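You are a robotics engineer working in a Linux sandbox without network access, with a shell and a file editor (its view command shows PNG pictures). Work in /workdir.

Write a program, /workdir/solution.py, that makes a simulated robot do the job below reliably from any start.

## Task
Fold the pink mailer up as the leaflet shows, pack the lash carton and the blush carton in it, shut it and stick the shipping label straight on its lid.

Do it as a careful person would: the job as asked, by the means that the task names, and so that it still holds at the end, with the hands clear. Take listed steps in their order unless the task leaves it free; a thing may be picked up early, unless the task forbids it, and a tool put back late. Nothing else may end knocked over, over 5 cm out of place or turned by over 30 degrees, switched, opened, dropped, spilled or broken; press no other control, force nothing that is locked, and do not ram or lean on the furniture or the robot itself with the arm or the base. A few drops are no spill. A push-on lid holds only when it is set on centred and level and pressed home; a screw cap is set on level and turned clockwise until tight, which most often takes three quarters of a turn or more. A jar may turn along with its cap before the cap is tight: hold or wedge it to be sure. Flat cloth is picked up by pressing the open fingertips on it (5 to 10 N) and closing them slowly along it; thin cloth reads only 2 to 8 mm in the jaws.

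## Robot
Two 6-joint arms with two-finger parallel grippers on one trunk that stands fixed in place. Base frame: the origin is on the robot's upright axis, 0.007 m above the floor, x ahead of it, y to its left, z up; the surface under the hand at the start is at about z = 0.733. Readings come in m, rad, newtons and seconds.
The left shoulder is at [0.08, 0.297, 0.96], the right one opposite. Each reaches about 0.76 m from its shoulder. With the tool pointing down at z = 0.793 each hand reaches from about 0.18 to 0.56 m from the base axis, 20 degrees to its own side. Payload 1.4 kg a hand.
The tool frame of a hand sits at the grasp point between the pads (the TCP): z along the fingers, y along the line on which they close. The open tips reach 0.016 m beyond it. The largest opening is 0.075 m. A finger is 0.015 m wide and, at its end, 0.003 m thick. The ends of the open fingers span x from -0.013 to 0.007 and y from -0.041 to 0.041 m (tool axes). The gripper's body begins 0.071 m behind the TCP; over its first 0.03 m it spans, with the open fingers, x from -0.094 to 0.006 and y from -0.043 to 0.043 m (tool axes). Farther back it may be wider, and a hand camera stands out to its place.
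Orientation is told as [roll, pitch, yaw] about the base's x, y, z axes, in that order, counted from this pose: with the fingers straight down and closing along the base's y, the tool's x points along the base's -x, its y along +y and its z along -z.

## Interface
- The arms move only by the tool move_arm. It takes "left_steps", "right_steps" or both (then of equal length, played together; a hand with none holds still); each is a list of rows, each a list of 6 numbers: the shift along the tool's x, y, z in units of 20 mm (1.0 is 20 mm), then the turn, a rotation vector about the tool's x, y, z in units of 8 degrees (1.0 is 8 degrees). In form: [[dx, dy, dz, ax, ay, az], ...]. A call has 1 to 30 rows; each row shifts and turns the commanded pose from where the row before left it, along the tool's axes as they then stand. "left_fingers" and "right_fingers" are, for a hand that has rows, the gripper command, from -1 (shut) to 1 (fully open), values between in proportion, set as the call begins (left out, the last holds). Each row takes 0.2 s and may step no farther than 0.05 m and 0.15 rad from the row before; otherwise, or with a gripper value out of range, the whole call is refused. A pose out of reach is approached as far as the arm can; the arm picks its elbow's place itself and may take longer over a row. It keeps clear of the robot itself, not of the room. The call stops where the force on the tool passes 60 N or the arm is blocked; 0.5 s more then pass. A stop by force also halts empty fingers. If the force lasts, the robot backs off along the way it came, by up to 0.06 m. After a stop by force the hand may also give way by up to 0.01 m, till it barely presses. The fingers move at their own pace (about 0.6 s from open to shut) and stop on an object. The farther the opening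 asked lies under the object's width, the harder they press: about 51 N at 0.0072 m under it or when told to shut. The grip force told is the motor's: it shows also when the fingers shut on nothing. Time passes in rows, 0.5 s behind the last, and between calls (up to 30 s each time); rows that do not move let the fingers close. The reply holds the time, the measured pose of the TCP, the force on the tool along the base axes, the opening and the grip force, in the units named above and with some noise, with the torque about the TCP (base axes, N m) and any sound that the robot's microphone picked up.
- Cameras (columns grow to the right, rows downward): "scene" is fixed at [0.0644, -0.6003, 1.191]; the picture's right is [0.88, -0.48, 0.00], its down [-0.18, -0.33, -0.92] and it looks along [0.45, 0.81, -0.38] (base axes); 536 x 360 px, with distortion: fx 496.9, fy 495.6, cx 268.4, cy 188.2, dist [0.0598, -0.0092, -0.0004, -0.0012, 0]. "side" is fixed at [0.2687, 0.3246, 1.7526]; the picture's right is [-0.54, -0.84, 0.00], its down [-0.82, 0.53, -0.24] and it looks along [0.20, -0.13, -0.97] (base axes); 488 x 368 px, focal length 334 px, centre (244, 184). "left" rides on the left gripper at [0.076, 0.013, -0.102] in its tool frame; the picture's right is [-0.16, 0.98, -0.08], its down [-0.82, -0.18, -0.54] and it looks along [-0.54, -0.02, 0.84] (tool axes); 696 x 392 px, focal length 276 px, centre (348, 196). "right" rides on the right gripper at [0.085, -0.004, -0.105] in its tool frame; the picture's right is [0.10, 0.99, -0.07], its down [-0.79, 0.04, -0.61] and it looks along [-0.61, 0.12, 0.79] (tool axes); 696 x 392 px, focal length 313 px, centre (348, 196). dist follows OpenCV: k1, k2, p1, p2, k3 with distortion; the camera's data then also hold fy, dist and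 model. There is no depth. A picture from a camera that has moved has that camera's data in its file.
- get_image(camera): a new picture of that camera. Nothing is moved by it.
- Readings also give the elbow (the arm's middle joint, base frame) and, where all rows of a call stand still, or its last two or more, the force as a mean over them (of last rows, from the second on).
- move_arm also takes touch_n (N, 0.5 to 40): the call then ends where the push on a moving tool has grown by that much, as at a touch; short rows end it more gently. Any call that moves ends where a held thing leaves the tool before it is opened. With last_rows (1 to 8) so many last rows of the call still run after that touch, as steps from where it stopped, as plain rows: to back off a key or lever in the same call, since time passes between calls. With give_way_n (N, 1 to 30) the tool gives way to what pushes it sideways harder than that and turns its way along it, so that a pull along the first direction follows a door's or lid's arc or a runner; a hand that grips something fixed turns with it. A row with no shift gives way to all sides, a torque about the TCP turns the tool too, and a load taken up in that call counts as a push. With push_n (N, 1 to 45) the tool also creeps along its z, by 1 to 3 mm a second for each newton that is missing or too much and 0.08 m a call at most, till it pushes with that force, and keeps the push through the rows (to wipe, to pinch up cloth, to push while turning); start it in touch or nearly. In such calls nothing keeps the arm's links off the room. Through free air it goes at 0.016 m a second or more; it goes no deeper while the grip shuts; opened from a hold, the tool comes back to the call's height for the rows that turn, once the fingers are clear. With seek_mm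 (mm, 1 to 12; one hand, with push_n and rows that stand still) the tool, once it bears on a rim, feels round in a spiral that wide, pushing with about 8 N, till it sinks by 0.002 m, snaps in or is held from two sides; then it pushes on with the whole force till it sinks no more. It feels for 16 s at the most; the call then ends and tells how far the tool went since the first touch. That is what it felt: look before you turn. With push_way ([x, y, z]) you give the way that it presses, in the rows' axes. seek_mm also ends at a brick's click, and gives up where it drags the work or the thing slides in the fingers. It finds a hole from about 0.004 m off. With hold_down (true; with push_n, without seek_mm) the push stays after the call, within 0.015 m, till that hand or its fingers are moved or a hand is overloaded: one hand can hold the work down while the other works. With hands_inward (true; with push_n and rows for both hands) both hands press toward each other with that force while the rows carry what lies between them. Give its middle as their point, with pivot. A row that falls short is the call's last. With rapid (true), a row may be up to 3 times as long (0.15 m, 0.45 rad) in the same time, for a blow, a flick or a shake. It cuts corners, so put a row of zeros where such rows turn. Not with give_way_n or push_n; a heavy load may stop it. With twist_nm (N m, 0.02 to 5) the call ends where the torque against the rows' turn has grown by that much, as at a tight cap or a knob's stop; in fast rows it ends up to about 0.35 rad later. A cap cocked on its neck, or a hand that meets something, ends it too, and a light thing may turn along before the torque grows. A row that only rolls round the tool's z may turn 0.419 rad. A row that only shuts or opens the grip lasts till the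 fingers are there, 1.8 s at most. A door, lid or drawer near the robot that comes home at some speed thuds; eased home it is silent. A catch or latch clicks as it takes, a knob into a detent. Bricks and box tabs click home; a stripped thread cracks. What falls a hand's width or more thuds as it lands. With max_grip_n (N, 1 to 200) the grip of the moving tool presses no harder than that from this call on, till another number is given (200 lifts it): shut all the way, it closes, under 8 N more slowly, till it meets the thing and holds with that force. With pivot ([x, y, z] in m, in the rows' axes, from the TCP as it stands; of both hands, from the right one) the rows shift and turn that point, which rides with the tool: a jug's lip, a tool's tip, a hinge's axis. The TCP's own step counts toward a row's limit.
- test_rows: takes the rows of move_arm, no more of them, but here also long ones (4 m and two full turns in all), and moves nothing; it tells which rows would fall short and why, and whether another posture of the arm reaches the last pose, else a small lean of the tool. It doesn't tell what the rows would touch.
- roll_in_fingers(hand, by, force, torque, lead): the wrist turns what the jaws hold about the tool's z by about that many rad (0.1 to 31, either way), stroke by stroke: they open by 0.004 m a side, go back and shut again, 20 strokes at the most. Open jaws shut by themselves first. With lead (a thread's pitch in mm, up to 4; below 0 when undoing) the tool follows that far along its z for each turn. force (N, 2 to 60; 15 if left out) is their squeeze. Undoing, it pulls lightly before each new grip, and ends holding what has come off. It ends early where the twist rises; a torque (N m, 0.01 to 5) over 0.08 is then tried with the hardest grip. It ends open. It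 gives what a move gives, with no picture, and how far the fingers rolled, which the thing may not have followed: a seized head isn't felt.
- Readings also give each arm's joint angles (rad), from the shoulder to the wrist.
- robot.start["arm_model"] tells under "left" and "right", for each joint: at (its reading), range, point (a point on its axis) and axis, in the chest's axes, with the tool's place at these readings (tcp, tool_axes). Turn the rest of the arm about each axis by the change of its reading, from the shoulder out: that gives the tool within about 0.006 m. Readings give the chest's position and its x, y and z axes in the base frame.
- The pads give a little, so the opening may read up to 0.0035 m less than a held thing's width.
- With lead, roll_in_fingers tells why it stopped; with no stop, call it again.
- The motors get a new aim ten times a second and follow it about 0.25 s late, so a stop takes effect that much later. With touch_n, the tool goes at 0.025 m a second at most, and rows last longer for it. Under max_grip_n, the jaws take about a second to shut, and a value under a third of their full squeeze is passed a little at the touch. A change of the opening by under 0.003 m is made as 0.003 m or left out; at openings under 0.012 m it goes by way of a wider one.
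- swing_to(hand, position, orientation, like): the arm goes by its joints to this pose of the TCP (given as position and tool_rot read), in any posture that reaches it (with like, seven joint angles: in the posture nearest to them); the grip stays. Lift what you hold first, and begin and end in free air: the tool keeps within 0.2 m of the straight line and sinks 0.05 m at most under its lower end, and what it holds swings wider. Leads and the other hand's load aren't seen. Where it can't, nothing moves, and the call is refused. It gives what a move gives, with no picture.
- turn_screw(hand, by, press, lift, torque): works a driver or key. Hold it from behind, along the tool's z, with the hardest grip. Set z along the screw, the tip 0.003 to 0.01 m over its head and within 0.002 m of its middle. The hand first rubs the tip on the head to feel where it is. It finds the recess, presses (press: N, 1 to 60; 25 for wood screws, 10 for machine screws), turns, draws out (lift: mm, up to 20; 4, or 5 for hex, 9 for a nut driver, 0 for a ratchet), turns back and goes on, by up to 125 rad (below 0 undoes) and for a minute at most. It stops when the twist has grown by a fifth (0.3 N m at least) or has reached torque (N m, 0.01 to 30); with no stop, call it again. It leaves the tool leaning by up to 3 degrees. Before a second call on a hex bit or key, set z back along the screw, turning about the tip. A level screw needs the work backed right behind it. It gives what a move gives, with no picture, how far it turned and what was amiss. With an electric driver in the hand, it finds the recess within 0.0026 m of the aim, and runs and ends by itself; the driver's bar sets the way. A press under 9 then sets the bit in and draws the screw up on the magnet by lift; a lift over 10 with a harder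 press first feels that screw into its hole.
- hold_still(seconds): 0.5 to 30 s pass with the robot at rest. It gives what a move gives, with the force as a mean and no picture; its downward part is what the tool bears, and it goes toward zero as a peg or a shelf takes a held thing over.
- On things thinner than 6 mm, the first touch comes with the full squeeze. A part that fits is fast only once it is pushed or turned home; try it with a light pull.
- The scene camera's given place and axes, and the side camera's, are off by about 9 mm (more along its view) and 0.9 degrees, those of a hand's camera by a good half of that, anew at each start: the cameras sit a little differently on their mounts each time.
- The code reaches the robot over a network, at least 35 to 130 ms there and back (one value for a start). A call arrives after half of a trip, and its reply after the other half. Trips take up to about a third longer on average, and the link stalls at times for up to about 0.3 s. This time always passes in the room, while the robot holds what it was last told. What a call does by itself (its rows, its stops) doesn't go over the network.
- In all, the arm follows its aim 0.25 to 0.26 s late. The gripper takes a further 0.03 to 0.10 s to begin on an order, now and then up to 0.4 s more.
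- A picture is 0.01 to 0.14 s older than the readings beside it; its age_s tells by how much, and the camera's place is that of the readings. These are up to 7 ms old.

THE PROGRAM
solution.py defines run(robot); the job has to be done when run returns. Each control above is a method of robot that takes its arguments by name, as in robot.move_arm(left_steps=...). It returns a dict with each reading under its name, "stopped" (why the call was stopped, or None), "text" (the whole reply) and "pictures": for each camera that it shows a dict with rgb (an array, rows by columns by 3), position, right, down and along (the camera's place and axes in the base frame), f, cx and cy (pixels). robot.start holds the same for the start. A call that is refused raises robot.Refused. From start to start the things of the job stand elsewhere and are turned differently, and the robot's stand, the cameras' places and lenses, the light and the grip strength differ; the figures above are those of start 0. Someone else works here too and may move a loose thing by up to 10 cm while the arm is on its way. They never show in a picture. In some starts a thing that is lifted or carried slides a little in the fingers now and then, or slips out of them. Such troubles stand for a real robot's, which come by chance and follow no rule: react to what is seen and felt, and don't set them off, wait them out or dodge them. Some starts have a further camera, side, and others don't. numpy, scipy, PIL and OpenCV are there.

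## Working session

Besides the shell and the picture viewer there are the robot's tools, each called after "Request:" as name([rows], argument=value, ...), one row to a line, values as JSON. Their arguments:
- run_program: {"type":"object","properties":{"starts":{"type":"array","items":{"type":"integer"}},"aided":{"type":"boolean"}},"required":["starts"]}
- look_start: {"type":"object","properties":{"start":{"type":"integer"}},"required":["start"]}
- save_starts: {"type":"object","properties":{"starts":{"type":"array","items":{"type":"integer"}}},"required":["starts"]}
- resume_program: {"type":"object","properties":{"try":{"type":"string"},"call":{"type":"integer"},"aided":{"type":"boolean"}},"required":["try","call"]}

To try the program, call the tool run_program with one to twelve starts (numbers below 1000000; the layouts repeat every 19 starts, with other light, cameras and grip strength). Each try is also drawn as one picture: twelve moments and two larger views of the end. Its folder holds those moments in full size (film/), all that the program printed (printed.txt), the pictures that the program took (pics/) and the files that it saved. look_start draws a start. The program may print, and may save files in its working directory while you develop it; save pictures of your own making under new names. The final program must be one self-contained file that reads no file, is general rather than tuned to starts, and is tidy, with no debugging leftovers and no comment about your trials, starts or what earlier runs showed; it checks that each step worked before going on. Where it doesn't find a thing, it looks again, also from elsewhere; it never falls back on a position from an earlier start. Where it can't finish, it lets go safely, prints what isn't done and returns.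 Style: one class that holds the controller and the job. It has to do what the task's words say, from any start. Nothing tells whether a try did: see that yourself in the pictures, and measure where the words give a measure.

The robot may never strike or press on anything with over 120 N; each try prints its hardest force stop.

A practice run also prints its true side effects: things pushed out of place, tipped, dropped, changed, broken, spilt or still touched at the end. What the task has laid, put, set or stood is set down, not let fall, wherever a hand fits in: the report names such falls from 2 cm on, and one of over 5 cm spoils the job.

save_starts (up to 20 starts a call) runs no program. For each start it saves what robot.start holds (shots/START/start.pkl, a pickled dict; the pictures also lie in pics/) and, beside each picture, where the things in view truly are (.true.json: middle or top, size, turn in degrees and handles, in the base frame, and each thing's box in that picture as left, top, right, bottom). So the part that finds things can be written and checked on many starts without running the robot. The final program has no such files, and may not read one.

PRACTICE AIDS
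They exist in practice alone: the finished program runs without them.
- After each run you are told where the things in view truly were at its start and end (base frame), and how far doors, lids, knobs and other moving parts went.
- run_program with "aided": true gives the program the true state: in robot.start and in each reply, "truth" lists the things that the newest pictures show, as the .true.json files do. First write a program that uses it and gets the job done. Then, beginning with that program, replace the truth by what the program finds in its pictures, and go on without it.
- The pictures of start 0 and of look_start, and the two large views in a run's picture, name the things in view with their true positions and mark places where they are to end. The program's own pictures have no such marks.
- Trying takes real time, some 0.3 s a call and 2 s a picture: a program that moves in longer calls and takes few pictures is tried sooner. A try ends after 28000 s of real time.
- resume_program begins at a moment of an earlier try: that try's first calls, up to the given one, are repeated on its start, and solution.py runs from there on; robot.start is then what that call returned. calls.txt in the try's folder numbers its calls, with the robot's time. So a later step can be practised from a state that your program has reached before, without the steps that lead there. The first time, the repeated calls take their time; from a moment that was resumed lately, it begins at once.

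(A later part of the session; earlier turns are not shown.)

Request:
run_program(starts=[22,26], aided=true)

```text
start 22: the program ran to its end; ended at 227 s after 198 calls; force stops 0; side effects: order box lid is still touched; order box left dust is still touched; picture: runs/090_start22/film.png
truly, at the start (base frame, m): pink mailer middle [0.447, 0.092, 0.732], turned -61.0 degrees; lash carton middle [0.367, 0.349, 0.739], turned -21.0 degrees; pink mailer inside top [0.45, 0.093, 0.733], turned -61.0 degrees; blush carton middle [0.655, 0.348, 0.739], turned 36.0 degrees; shipping label middle [0.482, -0.341, 0.805], turned -98.0 degrees; pink mailer left inner wall middle [0.352, 0.266, 0.732], turned to 0.0 degrees (shut 90.0, open 0.0); pink mailer left wall top middle [0.368, 0.236, 0.732], turned to 0.0 degrees (shut 90.0, open 0.0); pink mailer left outer wall middle [0.385, 0.206, 0.732], turned to -0.0 degrees (shut 90.0, open 0.0); pink mailer left front ear middle [0.313, 0.155, 0.732], turned to -0.0 degrees (shut 90.0, open 0.0); pink mailer left back ear middle [0.466, 0.238, 0.732], turned to 0.0 degrees (shut 90.0, open 0.0); pink mailer front wall middle [0.37, 0.05, 0.732], turned to 0.0 degrees (shut 90.0, open 0.0); pink mailer right front ear middle [0.428, -0.055, 0.732], turned to -0.0 degrees (shut 90.0, open 0.0); pink mailer left lid wing middle [0.548, 0.272, 0.732], turned to 0.0 degrees (shut 90.0, open 0.0); pink mailer back wall middle [0.524, 0.134, 0.732], turned to -0.0 degrees (shut 90.0, open 0.0); pink mailer right outer wall middle [0.509, -0.023, 0.732], turned to -0.0 degrees (shut 90.0, open 0.0); pink mailer right wall top middle [0.526, -0.053, 0.732], turned to 0.0 degrees (shut 90.0, open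 0.0)
truly, at the end (base frame, m): pink mailer middle [0.346, 0.026, 0.76], turned -63.0 degrees; lash carton middle [0.343, 0.398, 0.739], turned 18.0 degrees; pink mailer inside top [0.349, 0.028, 0.76], turned -63.0 degrees; blush carton middle [0.655, 0.348, 0.739], turned 36.0 degrees; shipping label middle [0.484, -0.336, 0.805], turned -100.0 degrees; pink mailer left lid wing middle [0.405, 0.177, 0.809], turned to -11.8 degrees (shut 90.0, open 0.0); pink mailer right inner wall middle [0.438, -0.15, 0.755], turned to -0.0 degrees (shut 90.0, open 0.0); pink mailer right wall top middle [0.422, -0.12, 0.755], turned to -0.7 degrees (shut 90.0, open 0.0); pink mailer right front ear middle [0.376, -0.068, 0.794], turned to 86.9 degrees (shut 90.0, open 0.0); pink mailer left back ear middle [0.363, 0.169, 0.756], turned to 16.5 degrees (shut 90.0, open 0.0); pink mailer tuck flap middle [0.457, 0.076, 0.886], turned to 0.0 degrees (shut 90.0, open 0.0); pink mailer lid middle [0.451, 0.078, 0.804], turned to 75.3 degrees (shut 90.0, open 0.0); pink mailer right outer wall middle [0.405, -0.089, 0.755], turned to 3.1 degrees (shut 90.0, open 0.0); pink mailer back wall middle [0.419, 0.065, 0.743], turned to 35.4 degrees (shut 90.0, open 0.0); pink mailer left outer wall middle [0.287, 0.142, 0.767], turned to 0.5 degrees (shut 90.0, open 0.0); pink mailer left wall top middle [0.271, 0.173, 0.769], turned to 1.1 degrees (shut 90.0, open 0.0)
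truly, parts that move: pink mailer left inner wall turns from 90 (shut) to 0 (open) degrees: 0 at the start, 0 to 1.3 on the way, 1.3 at the end; pink mailer left wall top turns from 90 (shut) to 0 (open) degrees: 0 at the start, 0 to 1.8 on the way, 1.1 at the end; pink mailer left outer wall turns from 90 (shut) to 0 (open) degrees: -0 at the start, -7.5 to 0.8 on the way, 0.5 at the end; pink mailer left front ear turns from 90 (shut) to 0 (open) degrees: -0 at the start, -37.9 to 42 on the way, -37.8 at the end; pink mailer left back ear turns from 90 (shut) to 0 (open) degrees: 0 at the start, -0.1 to 44.6 on the way, 16.5 at the end; pink mailer front wall turns from 90 (shut) to 0 (open) degrees: 0 at the start, 0 to 162 on the way, 92.4 at the end; pink mailer right front ear turns from 90 (shut) to 0 (open) degrees: -0 at the start, -75.6 to 162.4 on the way, 86.9 at the end; pink mailer left lid wing turns from 90 (shut) to 0 (open) degrees: 0 at the start, -13.1 to 12.6 on the way, -11.8 at the end

start 26: the program ran to its end; ended at 255 s after 195 calls; force stops 0; side effects: order box lid is still touched; order box left dust is still touched; picture: runs/090_start26/film.png
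truly, at the start (base frame, m): pink mailer middle [0.438, 0.067, 0.744], turned -120.0 degrees; lash carton middle [0.371, 0.334, 0.751], turned 91.0 degrees; pink mailer inside top [0.442, 0.065, 0.745], turned -120.0 degrees; blush carton middle [0.466, 0.375, 0.751], turned -131.0 degrees; shipping label middle [0.464, -0.27, 0.817], turned -65.0 degrees; pink mailer right front ear middle [0.303, 0.007, 0.744], turned to -0.0 degrees (shut 90.0, open 0.0); pink mailer left front ear middle [0.423, 0.214, 0.744], turned to -0.0 degrees (shut 90.0, open 0.0); pink mailer right wall top middle [0.356, -0.076, 0.744], turned to 0.0 degrees (shut 90.0, open 0.0); pink mailer right inner wall middle [0.339, -0.105, 0.744], turned to 0.0 degrees (shut 90.0, open 0.0); pink mailer right outer wall middle [0.373, -0.045, 0.744], turned to -0.0 degrees (shut 90.0, open 0.0); pink mailer front wall middle [0.362, 0.111, 0.744], turned to 0.0 degrees (shut 90.0, open 0.0); pink mailer left outer wall middle [0.503, 0.18, 0.744], turned to -0.0 degrees (shut 90.0, open 0.0); pink mailer left wall top middle [0.521, 0.21, 0.744], turned to 0.0 degrees (shut 90.0, open 0.0); pink mailer right back ear middle [0.453, -0.08, 0.744], turned to 0.0 degrees (shut 90.0, open 0.0); pink mailer left inner wall middle [0.538, 0.24, 0.744], turned to 0.0 degrees (shut 90.0, open 0.0); pink mailer back wall middle [0.515, 0.023, 0.744], turned to -0.0 degrees (shut 90.0, open 0.0)
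truly, at the end (base frame, m): pink mailer middle [0.264, 0.221, 0.777], turned -123.0 degrees; lash carton middle [0.405, 0.472, 0.751], turned 27.0 degrees; pink mailer inside top [0.268, 0.219, 0.777], turned -123.0 degrees; blush carton middle [0.563, 0.47, 0.751], turned -161.0 degrees; shipping label middle [0.464, -0.27, 0.817], turned -65.0 degrees; pink mailer left lid wing middle [0.421, 0.243, 0.828], turned to 4.6 degrees (shut 90.0, open 0.0); pink mailer right lid wing middle [0.292, 0.076, 0.808], turned to 51.3 degrees (shut 90.0, open 0.0); pink mailer right front ear middle [0.18, 0.14, 0.824], turned to 58.1 degrees (shut 90.0, open 0.0); pink mailer right back ear middle [0.265, 0.087, 0.759], turned to 44.2 degrees (shut 90.0, open 0.0); pink mailer right wall top middle [0.174, 0.084, 0.759], turned to 0.3 degrees (shut 90.0, open 0.0); pink mailer right outer wall middle [0.193, 0.113, 0.763], turned to 0.2 degrees (shut 90.0, open 0.0); pink mailer tuck flap middle [0.371, 0.135, 0.896], turned to -0.0 degrees (shut 90.0, open 0.0); pink mailer right inner wall middle [0.156, 0.056, 0.756], turned to -0.0 degrees (shut 90.0, open 0.0); pink mailer lid middle [0.363, 0.151, 0.815], turned to 67.3 degrees (shut 90.0, open 0.0); pink mailer left back ear middle [0.394, 0.279, 0.775], turned to 17.1 degrees (shut 90.0, open 0.0); pink mailer back wall middle [0.332, 0.179, 0.755], turned to 42.9 degrees (shut 90.0, open 0.0)
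truly, parts that move: pink mailer right front ear turns from 90 (shut) to 0 (open) degrees: -0 at the start, -2.5 to 110.1 on the way, 58.1 at the end; pink mailer left front ear turns from 90 (shut) to 0 (open) degrees: -0 at the start, -0 to 43 on the way, 11.2 at the end; pink mailer right wall top turns from 90 (shut) to 0 (open) degrees: 0 at the start, 0 to 0.3 on the way, 0.3 at the end; pink mailer right inner wall turns from 90 (shut) to 0 (open) degrees: 0 at the start, 0 to 0 on the way, -0 at the end; pink mailer right outer wall turns from 90 (shut) to 0 (open) degrees: -0 at the start, -0 to 2.3 on the way, 0.2 at the end; pink mailer front wall turns from 90 (shut) to 0 (open) degrees: 0 at the start, 0 to 126 on the way, 53.6 at the end; pink mailer left outer wall turns from 90 (shut) to 0 (open) degrees: -0 at the start, -5.3 to 0.1 on the way, -0 at the end; pink mailer left wall top turns from 90 (shut) to 0 (open) degrees: 0 at the start, 0 to 1.3 on the way, 1.2 at the end
```

```bash
cd /workdir && for r in 090_start22 090_start26; do echo "## $r"; sed -n '/state .* ajar/,$p' runs/$r/out.txt | grep -E "bent|over l.* r|held|back|deep|free|hold|seen|!|Error|==|^\[.*\] (10|26|90|140) " | sed -E 's/ F\[[^]]*\]//g' | tr -s ' ' | cut -c1-170 | head -32; done
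```

```text
## 090_start22
== state 103 ajar
[116 123.2] bent r[-2 5 3] w2.2 box[-3 6 1] -1 tilt1 bw=22 fw=126 lfe=6 low=-3 BENT{'r': 2}
== state 117 front
[125 139.3] over l[ 6 -8 -2] w2.2 r[ 13 -5 -14] w2.2 box[ 7 -23 32] 3 tilt4 bw=125 fw=68 lbe=13 lfe=16 llw=5 low=-8
[126 144.8] held l[ 6 -7 -2] w2.2 r[ 13 -5 -12] w2.2 box[ 6 -22 33] 3 tilt4 bw=126 fw=66 lbe=12 lfe=16 llw=5 low=-7
[128 148.2] back l[ 0 -3 -5] w2.2 r[ 1 -3 1] w2.2 box[-2 -3 0] 1 bw=78 fw=62 lbe=16 llw=10
[134 149.6] seen box[-3 -3 0] 1 bw=75 fw=65 lbe=16 llw=7
== state 134 back
[135 151.6] deep l[-10 12 6] w30.1 box[ 1 -0 0] -0 bw=68 fw=65 lbe=16 llw=7 BENT{'l': 2}
[138 155.5] lid held l[-13 12 11] w2.2 box[ 1 -0 0] -0 bw=79 fw=67 lbe=16 llw=3 l=11
[140 158.1] free l[-13 12 11] w2.2 box[ 1 -0 0] -0 bw=79 fw=65 lbe=16 llw=3 l=12
[145 158.1] seen box[ 1 -0 0] -0 bw=79 fw=65 lbe=16 llw=3 l=12
== state 145 poseR
[147 162.7] 10 r[ 5 -10 -2] w0.0 box[4 2 0] 0 bw=62 fw=138 lbe=16 l=31 rfe=-3
[149 164.6] 26 r[ 2 -12 2] w0.0 box[4 2 0] 0 bw=62 fw=146 lbe=16 l=32 rfe=-18
[150 171.2] held r[ 2 -6 -8] w0.0 box[4 2 0] 0 bw=62 fw=162 lbe=16 l=32 rfe=-76
[157 175.0] seen box[4 2 0] 0 bw=61 fw=94 lbe=16 l=33 rfe=-38
== state 157 crease
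[159 183.7] 90 r[-11 4 6] w0.0 box[ 0 -0 0] -0 bw=60 fw=94 l=35 rbe=103 rfe=-38
[160 185.5] 140 r[-1 11 12] w0.0 box[ 0 -0 1] -0 tilt1 bw=58 fw=94 lbe=16 l=37 rbe=141 rfe=-38
[167 189.9] seen box[ 1 -1 1] -0 tilt1 bw=58 lbe=16 l=38 rbe=72 rfe=-38
[169 197.7] 90 r[ -5 -13 -2] w0.0 box[0 0 1] -0 tilt1 fw=92 lbe=16 l=39 rbe=72 rfe=100
[170 199.4] 140 r[ 7 -21 -7] w0.0 box[ 6 -23 2] 5 tilt3 bw=42 fw=85 lbe=16 llw=-4 l=53 rbe=72 rfe=162
[177 202.8] seen box[ 15 -31 22] 13 tilt22 bw=46 lbe=16 llw=-12 l=64 rbe=72 rfe=87 row=3
[184 207.9] seen box[ 1 1 26] 1 tilt26 bw=48 fw=92 lbe=16 llw=-13 l=67 rfe=87 row=3
== state 184 rears
[185 210.5] lid held l[-19 -20 -32] w2.2 box[ 10 -56 43] 10 tilt42 bw=50 fw=92 lbe=16 llw=-9 l=76 rfe=87 row=4
[189 218.7] hold l[-20 -8 -29] w2.2 box[ 12 -52 10] 11 tilt7 bw=21 lbe=16 llw=-10 l=74 rbe=72 rfe=87
[198 226.3] seen box[ 14 -51 28] 12 tilt25 bw=35 lbe=16 llw=-12 l=75 rfe=87 row=3
== state 198 rlift
## 090_start26
== state 92 ajar
[105 132.7] bent r[ 3 -1 5] w2.1 box[8 3 0] -5 bw=22 fw=126 lfe=3 BENT{'r': 6}
== state 106 front
[114 149.8] over l[ 6 -6 1] w2.1 r[ 11 -3 -14] w2.3 box[ 10 -19 32] 2 tilt3 bw=125 fw=69 lbe=10 lfe=11 llw=8 low=-5 l=-3
[115 155.4] held l[ 6 -6 0] w2.1 r[ 11 -3 -14] w2.3 box[ 10 -19 32] 2 tilt3 bw=125 fw=69 lbe=10 lfe=11 llw=8 low=-5 l=-3
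[117 159.0] back l[-1 -3 1] w2.1 r[-1 0 4] w2.1 box[-0 -0 3] 0 tilt2 bw=77 fw=64 lbe=17 llw=10
[123 160.5] seen box[-0 -0 0] 0 bw=76 fw=64 lbe=17 llw=6
== state 123 back
[124 162.8] deep l[-10 8 10] w30.1 box[1 1 0] -1 bw=70 fw=64 lbe=17 llw=6 BENT{'l': 9}
[127 166.7] lid held l[-10 8 15] w2.3 box[4 2 0] -1 bw=83 fw=66 lbe=17 l=8
[129 169.4] free l[-10 8 15] w2.3 box[4 2 0] -1 bw=82 fw=66 lbe=17 l=8
[134 169.4] seen box[4 2 0] -1 bw=82 fw=66 lbe=17 l=8
== state 134 poseR
[136 174.3] 10 r[ 22 8 -18] w0.0 box[10 42 0] 12 bw=91 fw=102 lbe=17 llw=-12 l=3
[138 176.4] 26 r[ 25 5 -20] w0.0 box[11 48 0] 14 bw=94 fw=102 lbe=17 llw=-14
[139 183.0] held r[ 25 5 -20] w0.0 box[11 48 0] 14 bw=94 fw=102 lbe=17 llw=-14
[146 186.9] seen box[10 47 0] 14 bw=94 fw=66 lbe=17 lfe=11 llw=-14
== state 146 crease
[148 196.2] 90 r[28 8 5] w0.0 box[-23 4 0] -3 bw=94 lbe=17 llw=-9 rbe=26 rlw=73 BENT{'r': 17}
[149 198.0] 140 r[58 18 3] w0.0 box[-18 18 0] 4 bw=94 lbe=17 llw=-16 rbe=33 rlw=78
[156 202.5] seen box[-10 6 0] -3 bw=97 lbe=17 llw=-11 rbe=16 rlw=41
[158 210.7] 90 r[23 22 21] w0.0 box[-15 -21 0] -17 bw=97 lbe=17 llw=3 l=-3 rbe=17 rlw=68 BENT{'r': 11}
[159 212.5] 140 r[49 26 17] w0.0 box[-19 -6 0] -11 bw=97 lbe=17 rbe=17 rlw=96
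[166 216.9] seen box[-18 -20 0] -19 bw=97 lbe=17 llw=5 rbe=17 rlw=48
[168 224.5] 90 r[ 8 14 7] w0.0 box[2 1 0] 1 bw=92 lbe=17 llw=4 l=4 rbe=86 rlw=115
[169 226.3] 140 r[23 22 6] w0.0 box[ 5 13 0] 8 bw=93 fw=58 llw=-3 l=4 rbe=114 rlw=130
[176 230.8] seen box[ 4 11 0] 7 bw=92 lbe=17 l=4 rbe=58 rlw=67
[178 238.8] 90 r[ 2 -7 3] w0.0 box[-0 22 0] 6 fw=53 lbe=17 llw=-8 l=14 rbe=58 rfe=105 rlw=68
[179 240.7] 140 r[ 26 -33 -6] w0.0 box[ -7 -22 0] 3 fw=54 lbe=17 llw=-5 l=52 rbe=58 rfe=110 rlw=74
[180 242.7] off r[ 1 -2 -4] w0.0 box[ 20 -72 23] 10 tilt24 bw=46 lbe=17 llw=-14 l=66 rbe=58 rfe=58 rlw=66
[186 243.9] seen box[ 20 -73 24] 10 tilt25 bw=47 lbe=17 llw=-14 l=66 rbe=58 rfe=58 rlw=66
[193 249.5] seen box[-40 -72 13] 0 tilt13 fw=54 lbe=17 llw=11 l=66 rbe=58 rfe=65 rlw=66
```

```bash
cd /workdir && cat > t55.py <<'E'
from lib import *
run,h=sys.argv[1:3]; L=pickle.load(open('runs/'+run+'/log.pkl','rb')); j=replay('runs/'+run)[0]
print(j.errors[h][:6]/DEG, LOW/DEG, HIGH/DEG)
for name,k,r,st in L:
    if r.get('n') in map(int,sys.argv[3:]):
        s=pickle.loads(st); j.reading=r
        print(r['n'],'read',j.read_joints(h)/DEG,'aim-read',(arm_joints(h,s['aim'][h])[0]-j.read_joints(h))/DEG,'goal-read',(j.motor_joints(h,s['goal'][h][0])-j.read_joints(h))/DEG)
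E
python3 t55.py 090_start22 left 128 129 135 136 138 140 147; python3 t55.py 090_start26 left 117 118 124 127 136; ls runs/090_start22/pics | sed -n '50,200p' | tr '\n' ' '
```

```text
[-0.2 -0.   0.   0.5  0.   0. ] [-147.8  -88.   -88.  -178.   -88.  -118. ] [147.8 118.   85.   -2.   88.  118. ]
128 read [  0.3  40.9  -3.9 -45.1 -57.9 -69.2] aim-read [ 0.1  0.3 -0.6 -0.6 -0.6  0.1] goal-read [ 0.2 -0.1 -0.6  0.2 -0.7 -0.1]
129 read [  1.9  38.9  -1.5 -44.8 -58.1 -72.4] aim-read [ 0.2 -0.3 -0.5  0.1 -0.6  0. ] goal-read [ 0.4 -0.7 -0.5  0.9 -0.8 -0.2]
135 read [ -4.7  54.7 -38.5 -13.6 -46.2 -80.2] aim-read [-1.5  2.  -1.2  1.9 -0.1  0.5] goal-read [-1.3  1.6 -1.2  2.7 -0.3  0.4]
136 read [ -4.6  54.5 -38.4 -12.9 -46.5 -79.3] aim-read [-1.5  2.2 -1.2  1.1  0.2 -0.3] goal-read [-1.4  1.8 -1.2  1.9  0.  -0.5]
138 read [ -5.5  34.2  -4.2 -39.2 -44.2 -78.1] aim-read [-1.9  5.2  3.1  2.8 10.7 -0.3] goal-read [-1.6  0.6  0.4  0.2 -0.6 -0.1]
140 read [ -5.5  34.2  -4.2 -39.2 -44.2 -78.1] aim-read [-1.9  5.2  3.1  2.8 10.7 -0.4] goal-read [-1.6  0.6  0.4  0.2 -0.6 -0.2]
147 read [ -6.4  34.7  -4.  -42.4 -42.1 -78.2] aim-read [-1.   4.7  2.9  6.   8.6 -0.2] goal-read [-0.6  0.1  0.2  3.4 -2.7 -0.1]
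[0.1 0.1 0.4 0.3 1.9 1.4] [-147.8  -88.   -88.  -178.   -88.  -118. ] [147.8 118.   85.   -2.   88.  118. ]
117 read [ 11.8  46.7 -18.  -18.4 -59.7 -92.9] aim-read [-0.2  0.7 -1.  -0.  -0.4  0.5] goal-read [-0.2  0.7 -1.  -0.  -0.4  0.5]
118 read [ 13.6  45.5 -17.  -17.1 -60.  -96.4] aim-read [-0.1 -0.  -0.3  0.2 -0.1  0.2] goal-read [-0.1 -0.  -0.3  0.2 -0.1  0.2]
124 read [  5.1  51.6 -37.4  -7.2 -46.3 -93. ] aim-read [-1.2  1.4  0.1  1.   0.   0.6] goal-read [ -1.2  10.5 -15.9  14.2   0.2  -3.3]
127 read [  5.5  37.1 -13.2 -21.4 -46.1 -97.5] aim-read [-1.2  5.1  2.9 -0.2 10.7 -0.1] goal-read [-1.1  1.2  0.6  0.2 -0.7  0.2]
136 read [  5.2  36.6 -12.9 -23.1 -45.5 -97.6] aim-read [-0.9  5.6  2.5  1.5 10.  -0. ] goal-read [-0.8  1.7  0.2  1.9 -1.4  0.3]
033_right.png 036_right.json 036_right.png 038_left.json 038_left.png 040_left.json 040_left.png 042_left.json 042_left.png 044_left.json 044_left.png 047_left.json 047_left.png 049_left.json 049_left.png 051_left.json 051_left.png 054_left.json 054_left.png 056_left.json 056_left.png 058_left.json 058_left.png 069_side.json 069_side.png 070_scene.json 070_scene.png 071_side.json 071_side.png 072_left.json 072_left.png 073_right.json 073_right.png 074_side.json 074_side.png 082_scene.json 082_scene.png 083_side.json 083_side.png 084_left.json 084_left.png 085_right.json 085_right.png 086_side.json 086_side.png 087_scene.json 087_scene.png 088_side.json 088_side.png 089_left.json 089_left.png 090_right.json 090_right.png 091_side.json 091_side.png 112_scene.json 112_scene.png 113_side.json 113_side.png 114_left.json 114_left.png 115_right.json 115_right.png 116_side.json 116_side.png 150_scene.json 150_scene.png 151_side.json 151_side.png 152_left.json 152_left.png 153_right.json 153_right.png 154_side.json 154_side.png 162_scene.json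 162_scene.png 163_side.json 163_side.png 164_left.json 164_left.png 165_right.json 165_right.png 166_side.json 166_side.png 175_scene.json 175_scene.png 176_side.json 176_side.png 177_left.json 177_left.png 178_right.json 178_right.png 179_side.json 179_side.png 186_scene.json 186_scene.png 187_side.json 187_side.png 188_left.json 188_left.png 189_right.json 189_right.png 190_side.json 190_side.png 197_scene.json 197_scene.png 198_side.json 198_side.png 199_left.json 199_left.png 200_right.json 200_right.png 201_side.json 201_side.png 204_scene.json 204_scene.png 205_side.json 205_side.png 206_left.json 206_left.png 207_right.json 207_right.png 208_side.json 208_side.png 219_scene.json 219_scene.png 220_side.json 220_side.png 221_left.json 221_left.png 222_right.json 222_right.png 223_side.json 223_side.png 
```

```bash
cd /workdir && python3 -c "
import cv2,numpy as np
a=[cv2.resize(cv2.imread('runs/090_start22/pics/'+n),(600,400)) for n in('162_scene.png','163_side.png')]
cv2.imwrite('v/a.png',np.hstack(a))"
```

```text
(no output)
```

View /workdir/v/a.png

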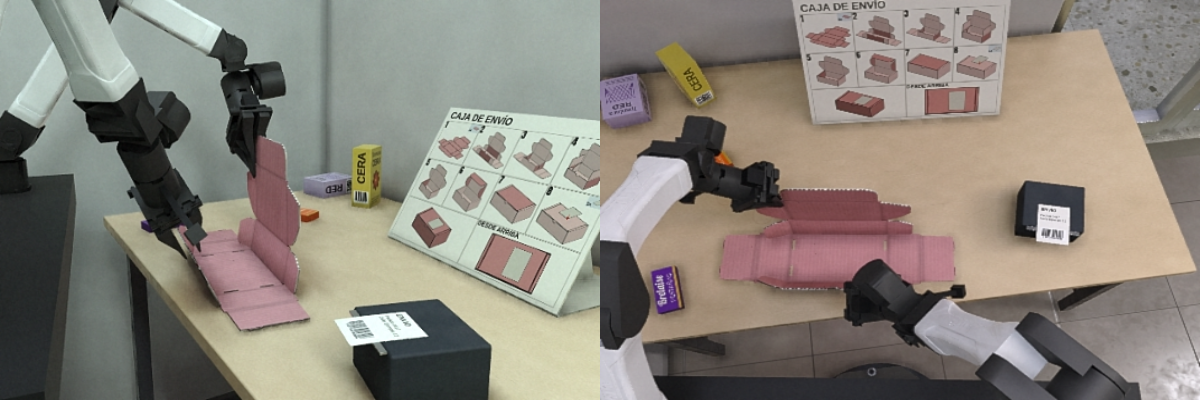

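```bash
cd /workdir && cp src/e_fold.py dev/e_fold_v4.py && cp dev/e10.py dev/e10_v4.py
python3 - <<'E'
s=open('src/e_fold.py').read()
def cut(a,b,new=''):
    global s
    i=s.index(a); k=s.index(b,i); s=s[:i]+new+s[k:]
cut('    def on_lid(self','    def take_ear','''    def on_wing(self, wall, lid=0, push=(0, 0, 0), depth=0, lift=0, tilt=0, dip=30, rake=11, gap=0, at=None):
        """The path point at which the left hand has the lid's wing between its jaws, the floor tilted about its front edge."""
        frame = pose((0, -56.5 - lift / 3, lift), turn(0, tilt * DEG)) @ pose((0, 56.5, 0))
        frame = frame @ folded({"back": wall - tilt, "lid": lid})["lid"]
        along = turn(1, rake * DEG) @ slant(90, -dip)
        return self.near("left", (-96, 184, CARD / 2) + depth * along, along, (0, -1, 0), push, (0, 0, gap / 2), frame, at)

''')
cut('    def raise_back_wall','    def fold_ear','''    def raise_back_wall(self):
        """Swings the blank up by a wing of its lid, pinches that wing and creases the back wall between both hands."""
        wall = lambda *a, **k: self.on_front_wall("right", *a, **k)
        low = lambda x, y, z: self.near("left", (x, y, z), slant(53, 5), pad=(0, 0, 36))
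        self.box = self.box @ pose((0, -30, 0))
        self.move(fingers={"left": 72}, speed=200, right=[wall(46)],
                  left=[self.shifted("left", (-20, 0, 40)), low(-190, 170, 70), low(-175, 185, 14)]); status(self, "by", "left")
        self.move(speed=100, left=[low(-96, 190, 14)]); status(self, "in", "left")
        for front, lift, tilt, angle, dip, rake, gap, away in (
                (46, 5, 8, 36, -4, 27, 24, 0), (50, 10, 22, 55, 10, 22, 6, 0), (54, 15, 37, 74, 22, 15, 6, 15), (56, 15, 48, 90, 30, 11, 6, 15)):
            self.box, pull = self.box @ pose((0, away, 0)), 1.3 * slant(180 + angle, 90)
            self.move(fingers={"left": gap + 3}, left=[self.on_wing(angle, 0, pull, 0, lift, tilt, dip, rake, gap)],
                      right=[wall(front, 0.3 * pull, lift=lift)]); status(self, "swung", "left", "right")
        self.grip("left"); status(self, "lid", "left", "right")
        depth = self.place_of("left")[0] + 96 + self.place_of("right")[0] + 45

        def bend(*steps):
            paths = {"left": [], "right": []}
            for front, lift, tilt, angle, lid, pull, press in steps:
                push = np.array([0, -pull, -press])
                at = (-25, 20, 70 + lift + 1.5 * tilt) if lift else carry(folded({"back": angle})["back"], (-70, 112, 0))
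                paths["left"].append(self.on_wing(angle, lid, push, depth, lift, tilt, at=at))
                paths["right"].append(wall(front, -push, lift=lift, at=at) if lift else wall(front, (0, pull, -3)))
            self.move(**paths); status(self, f"bend {steps[-1][3:]}", "left", "right"); snap(self, "l")

        bend((62, 25, 30, 96, 0, 4.5, 2.5), (66, 38, 10, 104, 0, 4.5, 2.5), (66, 48, -12, 124, 0, 4.5, 1.5))
        bend((62, 0, 0, 130, -12, O('p1', 2), O('p2', 7)))
        bend((62, 0, 0, 140, -42, 0, 13))
        bend((62, 0, 0, 148, -50, 0, 26))
        self.note(self.robot.hold_still(seconds=6)); status(self, "held", "left", "right")
        bend((62, 0, 0, 135, -45, 0, 7), (62, 0, 0, 100, -26, 0.5, 0))
        self.move(fingers={"left": 40}, left=[self.on_wing(94, -24, depth=depth - out) for out in (0, 0, 60)]); status(self, "off", "left")

''')
cut('    def crease_front_wall','    def lift_side','''    def right_back_wall(self, hand):
        """Pulls the back wall upright by the ear that is folded in."""
        ear = carry(self.panel("left back ear", **{"left back ear": self.angles[hand + " back ear"]}), (-128, 88, CARD / 2))
        point = lambda place, *push: self.near(hand, place, (0.1, 0.6, -1), (0, -1, 0), *push)
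        self.move(fingers={hand: 34}, speed=200, **{hand: [point(ear + by) for by in ((-10, -30, 55), (0, -20, 42), (0, 0, 0))]}); status(self, "astride", hand)
        self.grip(hand, 10)
        self.move(**{hand: [point((ear[0], 20, 29), (0, -1, -3))] * 3}); status(self, "pulled", hand); snap(self, "l" if hand == "left" else "r")
        self.let_go(hand, (-10, -25, 55), 34)

''')
s=s.replace('''        hold = self.goal[other]
''','''        hold, slack = self.goal[other], 90 if self.angles[other + " inner"] > 60 else O('sl', 56)
''')
s=s.replace('''[self.shifted(other, (0, 0, O('up', 50)))]''','''[self.holding(other, slack, lift=O('up', 42))]''')
s=s.replace("        self.bear_down(other, hold)\n","        self.move(speed=80, **{other: [self.holding(other, slack), self.holding(other, 90, 12.5)]})\n").replace("hold, slack = self.goal[other], 90 if","slack = 90 if")
s=s.replace('''    def fold_ear(self''','''    def holding(self, hand, angle, press=0, lift=0, back=0):
        """The path point at which a hand holds the mailer by its front wall."""
        return self.on_front_wall(hand, angle, (0, 0, -press), back + 6, lift, -40, 40, 0, (-25, -48, 0))

    def hold_front_wall(self, hand, target=None):
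        """Pinches the front wall, takes the mailer to a pose and presses it on the table with that wall upright."""
        angle = self.angles["front"]
        self.move(fingers={hand: 34}, speed=200, **{hand: [self.aside(hand), self.holding(hand, angle, lift=25, back=35), self.holding(hand, angle)]})
        self.grip(hand); status(self, "grip", hand)
        if target is not None:
            up, self.box = self.holding(hand, angle - 5, lift=8), target
            self.move(**{hand: [up] + [self.holding(hand, angle - 5, lift=8)] * 2})
        self.move(speed=80, **{hand: [self.holding(hand, angle, 2), self.holding(hand, 90, 12.5)]}); status(self, "hold", hand)

    def leave_front_wall(self, hand):
        self.let_go(hand, (-30, 0, 55), 34)
        self.move(speed=200, **{hand: [self.aside(hand)]})

    def fold_ear(self''')
open('src/e_fold.py','w').write(s)
s=open('src/f_lid.py').read()
cut('    def hold_front_wall','    def behind_wing')
open('src/f_lid.py','w').write(s)
s=open('dev/e10.py').read()
cut("    yield 'back'","    yield 'lash'",'''    yield 'back',lambda:(j.raise_back_wall(),j.leave_front_wall('right'))
    for h in('right','left'):
        yield h[0]+'hold',lambda h=h:j.hold_front_wall(OTHER[h],j.places[h])
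        yield h[0]+'ears',lambda h=h:(ears(h),A['back']<86 and j.right_back_wall(h))
        yield h[0]+'lift',lambda h=h:j.lift_side(h)
        yield h[0]+'side',lambda h=h:(j.roll_side(h),j.let_go(h,(0,-20,90),40))
        yield h[0]+'ridge',lambda h=h:(j.press_ridge(h),j.leave_front_wall(OTHER[h]))
''')
open('dev/e10.py','w').write(s)
s=open('rep.py').read()
s=s.replace("name in ('front',)","name in ('front','back')")
open('rep.py','w').write(s)
s=open('dev/chain.py').read()
s=s.replace("t in ('front','lears') or","t in ('front',) or").replace("keep(j,'tray')","keep(j,'lridge')").replace("tag='tray'","tag='lridge'")
open('dev/chain.py','w').write(s)
E
./m.sh front n=9 k=6 > /tmp/o.txt; ./f.sh < /tmp/o.txt | tail -n +7
```

```text
[7 97.2] lid l[-3 -4 -5] w2.4 r[-2 -8 -4] w2.5 box[ -3 -34 52] 0 tilt52 bw=35 fw=109 llw=11 | 
[8 99.1] bend (124, 0, 4.5, 1.5) l[ 3 -5 -4] w2.5 r[ 3 -4 -8] w2.5 box[ 3 -20 32] 2 tilt6 bw=129 fw=62 lbe=9 llw=6 low=-3 | 
[9 100.0] bend (130, -12, 2, 7) l[-3 -1 -2] w0.9 r[-6 -1 3] w2.4 box[-6 0 1] -0 bw=131 fw=62 lbe=3 llw=10 l=-12 | 
[10 101.1] bend (140, -42, 0, 13) l[-3 1 1] w2.4 r[-7 -1 2] w2.5 box[-7 1 0] -0 bw=138 fw=62 llw=11 l=-39 | 
[11 102.2] bend (148, -50, 0, 26) l[-3 4 6] w2.4 r[-7 -1 2] w2.5 box[-7 1 0] -0 bw=140 fw=62 llw=12 l=-41 rbe=-4 | 
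[12 108.2] held l[-2 3 6] w2.4 r[-7 -3 2] w2.4 box[-6 -2 0] -1 bw=140 fw=62 lbe=-3 llw=12 l=-42 rbe=-5 | 
[13 110.1] bend (100, -26, 0.5, 0) l[-4 3 1] w0.9 r[-7 -1 2] w2.5 box[-7 0 1] 0 bw=96 fw=62 llw=11 l=-20 | 
[14 111.4] off l[-1 -2 0] w40.0 box[-6 1 -0] -1 bw=76 fw=62 llw=5 l=-18 | 
[21 119.9] grip l[-3 1 -1] w2.6 box[1 0 0] -0 bw=70 fw=61 llw=4 l=-19 | 
[23 123.3] hold l[-1 1 -2] w2.5 box[ 4 1 -0] -0 bw=67 fw=89 llw=4 l=-19 | 
[26 126.6] at r[-3 -3 -1] w0.0 bw=67 fw=90 llw=4 l=-19 | FEED:14
[27 130.9] 90 r[-9 5 7] w0.0 box[-0 -1 -0] -0 bw=71 fw=90 llw=4 l=-20 rbe=104 | FEED:5 R.fing>right_back_ear:1 
[28 132.6] 140 r[2 9 5] w0.0 box[-0 -1 -0] -0 bw=59 fw=90 llw=4 l=-20 rbe=140 | 
[29 135.7] off r[-2 -1 1] w0.0 box[-0 -1 -0] -0 bw=59 fw=90 llw=3 l=-20 rbe=79 | 
[33 141.1] at r[ 0 -1 0] w0.0 bw=59 fw=90 llw=3 l=-20 rbe=79 | 
[34 143.6] 90 r[ -3 -14 -2] w0.0 bw=59 fw=90 llw=3 l=-20 rbe=79 rfe=102 | 
[35 145.3] 140 r[12 -3 -6] w0.0 bw=59 fw=90 llw=3 l=-20 rbe=79 rfe=152 | R.fin>right_front_ear:3
[36 147.2] off r[ 0 -2 -3] w0.0 bw=59 fw=90 llw=3 l=-20 rbe=79 rfe=85 | R.fin>right_front_ear:4
[40 150.8] astride r[ 0 -4 -2] w34.0 bw=59 fw=90 llw=3 l=-20 rbe=79 rfe=85 | 
[42 153.4] pulled r[-3 17 12] w4.6 bw=64 fw=90 llw=3 l=-20 rbe=84 rfe=85 | 
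[47 157.9] by r[ 0 -1 0] w66.0 bw=64 fw=90 llw=3 l=-20 rbe=79 rfe=85 | 
[48 159.8] lifted l[-4 -4 -7] w2.6 box[-2 -8 21] 1 tilt14 bw=63 fw=44 llw=3 l=-20 rbe=79 rfe=84 | 
[49 160.9] at r[ 6 0 -4] w66.1 box[-6 -8 18] 1 tilt15 bw=63 fw=43 llw=3 l=-20 rbe=79 rfe=84 | 
[51 164.5] pinch r[-10 -2 4] w2.4 l[-2 1 -2] w2.5 box[ 2 1 -0] 1 bw=64 fw=90 llw=3 l=-21 rbe=79 rfe=84 riw=3 row=32 rwt=4 | 
[52 167.2] up r[ 4 -4 -9] w2.6 l[-1 0 -2] w2.5 box[3 0 0] 0 bw=64 fw=90 llw=3 l=-21 rwt=4 | 
[54 170.4] off r[-3 0 -2] w30.0 l[-1 0 -2] w2.5 box[ 3 -0 -0] -0 bw=64 fw=90 llw=3 l=-21 rbe=79 rfe=85 row=46 | 
[57 171.7] under r[0 0 0] w0.0 bw=64 fw=90 llw=3 l=-21 rbe=79 rfe=85 row=46 | 
[58 173.4] up r[-4 0 2] w0.0 bw=64 fw=90 llw=3 l=-21 riw=4 rwt=6 | R.fin>right_inner:1 
[59 174.5] open r[-6 -1 0] w63.9 bw=64 fw=90 llw=3 l=-21 riw=9 rwt=10 | 
[60 175.4] 55 r[ 3 -1 -4] w63.9 bw=64 fw=90 llw=3 l=-21 riw=13 rwt=42 | 
[61 176.5] 105 r[ 3 -1 0] w58.0 bw=64 fw=90 llw=3 l=-21 rbe=97 riw=46 rwt=58 | 
[62 177.4] 48 r[ 1 -1 -5] w48.2 bw=63 fw=90 llw=3 l=-21 rwt=47 | 
[63 178.1] 38 r[-1 -6 5] w38.4 bw=63 fw=90 llw=3 l=-21 riw=102 rwt=41 | 
[64 178.8] 29 r[-2 -9 14] w30.6 bw=63 fw=90 llw=3 l=-21 riw=113 rwt=37 | 
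[65 179.9] soft r[ -9 -12 10] w26.4 box[-1 1 -0] 1 bw=63 fw=91 llw=3 l=-21 riw=118 rwt=37 | 
[66 181.4] pressed 14 r[-11 -10 16] w29.3 box[-1 1 -0] 1 bw=63 fw=91 llw=3 l=-21 riw=115 rwt=38 | 
[67 182.7] pressed 22 r[-12 -11 0] w32.1 box[-1 1 -0] 0 bw=63 fw=90 llw=3 l=-21 riw=116 rwt=39 | 
[68 184.0] pressed 30 r[-12 -11 -1] w32.0 box[-1 1 -0] 0 bw=63 fw=90 llw=3 l=-21 riw=116 rwt=40 | 
FAILED rside
took 13 s
```

```bash
cd /workdir && sed -i 's/        self.note(self.robot.hold_still(seconds=6)); status(self, "held", "left", "right")/        for _ in range(5):\n            self.note(self.robot.hold_still(seconds=1.5)); status(self, "held", "left", "right")/' src/e_fold.py && ./b.sh 3
```

```text
(no output)
```

Request:
resume_program(try="090_start22", call=117, aided=true)

```text
start 22: the program ran to its end; ended at 209 s after 65 calls; force stops 0; side effects: order box front is still touched; picture: runs/091_start22/film.png
truly, at the start (base frame, m): pink mailer middle [0.447, 0.092, 0.732], turned -61.0 degrees; lash carton middle [0.367, 0.349, 0.739], turned -21.0 degrees; pink mailer inside top [0.45, 0.093, 0.733], turned -61.0 degrees; blush carton middle [0.655, 0.348, 0.739], turned 36.0 degrees; shipping label middle [0.482, -0.341, 0.805], turned -98.0 degrees; pink mailer left inner wall middle [0.352, 0.266, 0.732], turned to 0.0 degrees (shut 90.0, open 0.0); pink mailer left wall top middle [0.368, 0.236, 0.732], turned to 0.0 degrees (shut 90.0, open 0.0); pink mailer left outer wall middle [0.385, 0.206, 0.732], turned to -0.0 degrees (shut 90.0, open 0.0); pink mailer left front ear middle [0.313, 0.155, 0.732], turned to -0.0 degrees (shut 90.0, open 0.0); pink mailer left back ear middle [0.466, 0.238, 0.732], turned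 to 0.0 degrees (shut 90.0, open 0.0); pink mailer front wall middle [0.37, 0.05, 0.732], turned to 0.0 degrees (shut 90.0, open 0.0); pink mailer right front ear middle [0.428, -0.055, 0.732], turned to -0.0 degrees (shut 90.0, open 0.0); pink mailer left lid wing middle [0.548, 0.272, 0.732], turned to 0.0 degrees (shut 90.0, open 0.0); pink mailer back wall middle [0.524, 0.134, 0.732], turned to -0.0 degrees (shut 90.0, open 0.0); pink mailer right outer wall middle [0.509, -0.023, 0.732], turned to -0.0 degrees (shut 90.0, open 0.0); pink mailer right wall top middle [0.526, -0.053, 0.732], turned to 0.0 degrees (shut 90.0, open 0.0)
truly, at the end (base frame, m): pink mailer middle [0.423, 0.067, 0.732], turned -91.0 degrees; lash carton middle [0.343, 0.398, 0.739], turned 18.0 degrees; pink mailer inside top [0.427, 0.067, 0.733], turned -91.0 degrees; blush carton middle [0.655, 0.348, 0.739], turned 36.0 degrees; shipping label middle [0.482, -0.341, 0.805], turned -98.0 degrees; pink mailer front wall middle [0.367, 0.068, 0.763], turned to 89.7 degrees (shut 90.0, open 0.0); pink mailer left front ear middle [0.376, 0.187, 0.762], turned to 16.0 degrees (shut 90.0, open 0.0); pink mailer right front ear middle [0.39, -0.03, 0.762], turned to 83.3 degrees (shut 90.0, open 0.0); pink mailer right back ear middle [0.456, -0.032, 0.764], turned to 82.7 degrees (shut 90.0, open 0.0); pink mailer right outer wall middle [0.421, -0.063, 0.732], turned to 0.5 degrees (shut 90.0, open 0.0); pink mailer left outer wall middle [0.425, 0.197, 0.732], turned to 0.1 degrees (shut 90.0, open 0.0); pink mailer right wall top middle [0.42, -0.098, 0.732], turned to 0.8 degrees (shut 90.0, open 0.0); pink mailer right lid wing middle [0.517, -0.045, 0.839], turned to 0.0 degrees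 (shut 90.0, open 0.0); pink mailer right inner wall middle [0.42, -0.132, 0.733], turned to 0.0 degrees (shut 90.0, open 0.0); pink mailer left wall top middle [0.426, 0.232, 0.732], turned to 0.9 degrees (shut 90.0, open 0.0); pink mailer back wall middle [0.483, 0.066, 0.763], turned to 84.5 degrees (shut 90.0, open 0.0)
truly, parts that move: pink mailer left inner wall turns from 90 (shut) to 0 (open) degrees: 0 at the start, 0 to 1.3 on the way, 1 at the end; pink mailer left wall top turns from 90 (shut) to 0 (open) degrees: 0 at the start, 0 to 1.8 on the way, 0.9 at the end; pink mailer left outer wall turns from 90 (shut) to 0 (open) degrees: -0 at the start, -8.1 to 0.3 on the way, 0.1 at the end; pink mailer left front ear turns from 90 (shut) to 0 (open) degrees: -0 at the start, -0 to 42 on the way, 16 at the end; pink mailer left back ear turns from 90 (shut) to 0 (open) degrees: 0 at the start, -76.2 to 44.6 on the way, -40.6 at the end; pink mailer front wall turns from 90 (shut) to 0 (open) degrees: 0 at the start, 0 to 126.1 on the way, 89.7 at the end; pink mailer right front ear turns from 90 (shut) to 0 (open) degrees: -0 at the start, -0.6 to 159 on the way, 83.3 at the end; pink mailer left lid wing turns from 90 (shut) to 0 (open) degrees: 0 at the start, 0 to 12.5 on the way, 5.5 at the end
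```

```bash
cd /workdir && ./last.sh | tail -n +9 | sed -E 's/ F\[[^]]*\]//g' | tr -s ' ' | cut -c1-170
```

```text
[124 137.3] lid l[ 1 -4 -9] w2.2 r[ 2 -7 -4] w2.2 box[ -1 -34 54] 1 tilt52 bw=34 fw=108 lbe=23 llw=10
[125 139.4] bend (124, 0, 4.5, 1.5) l[ 6 -8 -2] w2.2 r[ 14 -6 -15] w2.2 box[ 7 -24 33] 3 tilt5 bw=124 fw=69 lbe=15 lfe=16 llw=5 low=-8
[126 140.4] bend (130, -12, 2, 7) l[ 1 -7 -3] w2.2 r[ 0 -7 1] w2.2 box[ -5 -10 0] 2 bw=128 fw=64 lfe=16 llw=9 l=-10
[127 141.7] bend (140, -42, 0, 13) l[ 0 -4 -3] w2.2 r[-1 -4 2] w2.2 box[-4 -7 0] 1 bw=137 fw=63 lfe=16 llw=9 l=-38
[128 143.1] bend (148, -50, 0, 26) l[ 0 -4 -4] w2.2 r[-1 -4 2] w2.2 box[-4 -7 0] 1 bw=143 fw=63 lbe=-11 lfe=16 llw=9 l=-46
[129 145.1] held l[ 0 -7 -9] w2.2 r[-1 -4 2] w2.2 box[-4 -7 0] 1 bw=149 fw=63 lbe=-28 lfe=16 llw=9 l=-52
[130 147.2] held l[ 1 -8 -12] w2.2 r[-1 -4 2] w2.2 box[-4 -7 0] 1 bw=152 fw=63 lbe=-41 lfe=16 llw=9 l=-56
[131 149.3] held l[ 1 -10 -17] w2.2 r[-1 -4 2] w2.2 box[-4 -7 0] 1 bw=160 fw=63 lbe=-66 lfe=16 llw=9 l=-64
[132 151.3] held l[ 1 -10 -18] w2.2 r[-1 -4 2] w2.2 box[-4 -7 0] 1 bw=162 fw=63 lbe=-75 lfe=16 llw=9 l=-66
[133 153.4] held l[ 0 -10 -18] w2.2 r[-1 -4 2] w2.2 box[-4 -7 0] 1 fw=63 lbe=-76 lfe=16 llw=9 l=-67 rbe=-76
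[134 155.4] bend (100, -26, 0.5, 0) l[ -2 -10 -8] w2.2 r[-2 -4 2] w2.2 box[-4 -5 0] 1 bw=103 fw=62 lbe=-41 llw=10 l=-30
[135 156.8] off l[ 0 0 -3] w40.0 box[-4 -5 0] 2 bw=92 fw=62 lbe=-41 llw=6 l=-30 rbe=-41
[143 161.6] seen box[-2 -1 0] 3 lbe=-41 llw=6 l=-30 rbe=-41
== state 143 back
[145 166.9] grip l[-1 1 1] w2.2 box[0 2 0] -0 tilt1 bw=89 fw=61 lbe=-41 lfe=16
[147 170.4] hold l[2 0 1] w2.2 box[ 4 -1 0] -0 bw=88 fw=90 lbe=-41 lfe=16 llw=6
[152 170.4] seen box[ 4 -1 0] -0 bw=88 fw=90 lbe=-41 lfe=16
== state 152 rhold
[153 174.5] at r[ 4 -1 -1] w0.0 box[ 0 -0 0] -0 bw=88 fw=90 lbe=-41 lfe=16 rbe=-41 BENT{'r': 5}
[154 179.2] 90 r[-9 5 7] w0.0 box[ 0 -0 0] -0 bw=84 fw=90 lfe=16 rbe=106
[155 180.9] 140 r[-2 11 12] w0.0 box[ 0 -0 0] -0 bw=80 fw=90 lfe=16 l=-31 rbe=161
[156 184.1] off r[ 0 -4 -1] w0.0 box[ 0 -0 0] -0 bw=82 fw=90 lfe=16 rbe=83
[162 185.3] seen box[ 0 -0 0] -0 bw=82 fw=90 lfe=16 rbe=83
[163 190.1] at r[ 2 -2 -1] w0.0 box[ 0 -0 0] -0 bw=82 fw=90 lbe=-41 lfe=16 rbe=83
[164 192.7] 90 r[ -3 -10 0] w0.0 box[ 0 -0 0] -0 bw=82 fw=90 lbe=-41 lfe=16 rbe=83 rfe=97
[165 194.5] 140 r[ 8 -5 -1] w0.0 box[ 0 -0 0] -0 bw=82 fw=90 lbe=-41 lfe=16 rbe=83 rfe=159
[166 196.7] off r[ 3 -3 -5] w0.0 box[ 0 -0 0] -0 bw=82 fw=90 lbe=-41 lfe=16 rbe=83 rfe=83
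[172 197.9] seen box[ 0 -0 0] -0 bw=82 fw=90 lbe=-41 lfe=16 rbe=83 rfe=83
[173 200.9] astride r[ 3 -4 -3] w33.9 box[ 0 -0 0] -0 bw=82 fw=90 lbe=-41 lfe=16 rbe=83 rfe=83
[175 205.7] pulled r[-7 3 5] w3.8 box[1 0 0] -1 bw=84 fw=90 lfe=16 l=-31 rbe=89 rfe=83
[182 208.3] seen box[1 0 0] -1 bw=84 fw=90 lfe=16 rbe=83 rfe=83
== state 182 rears
Mon Jan 4 20:07:18 UTC 2027
```

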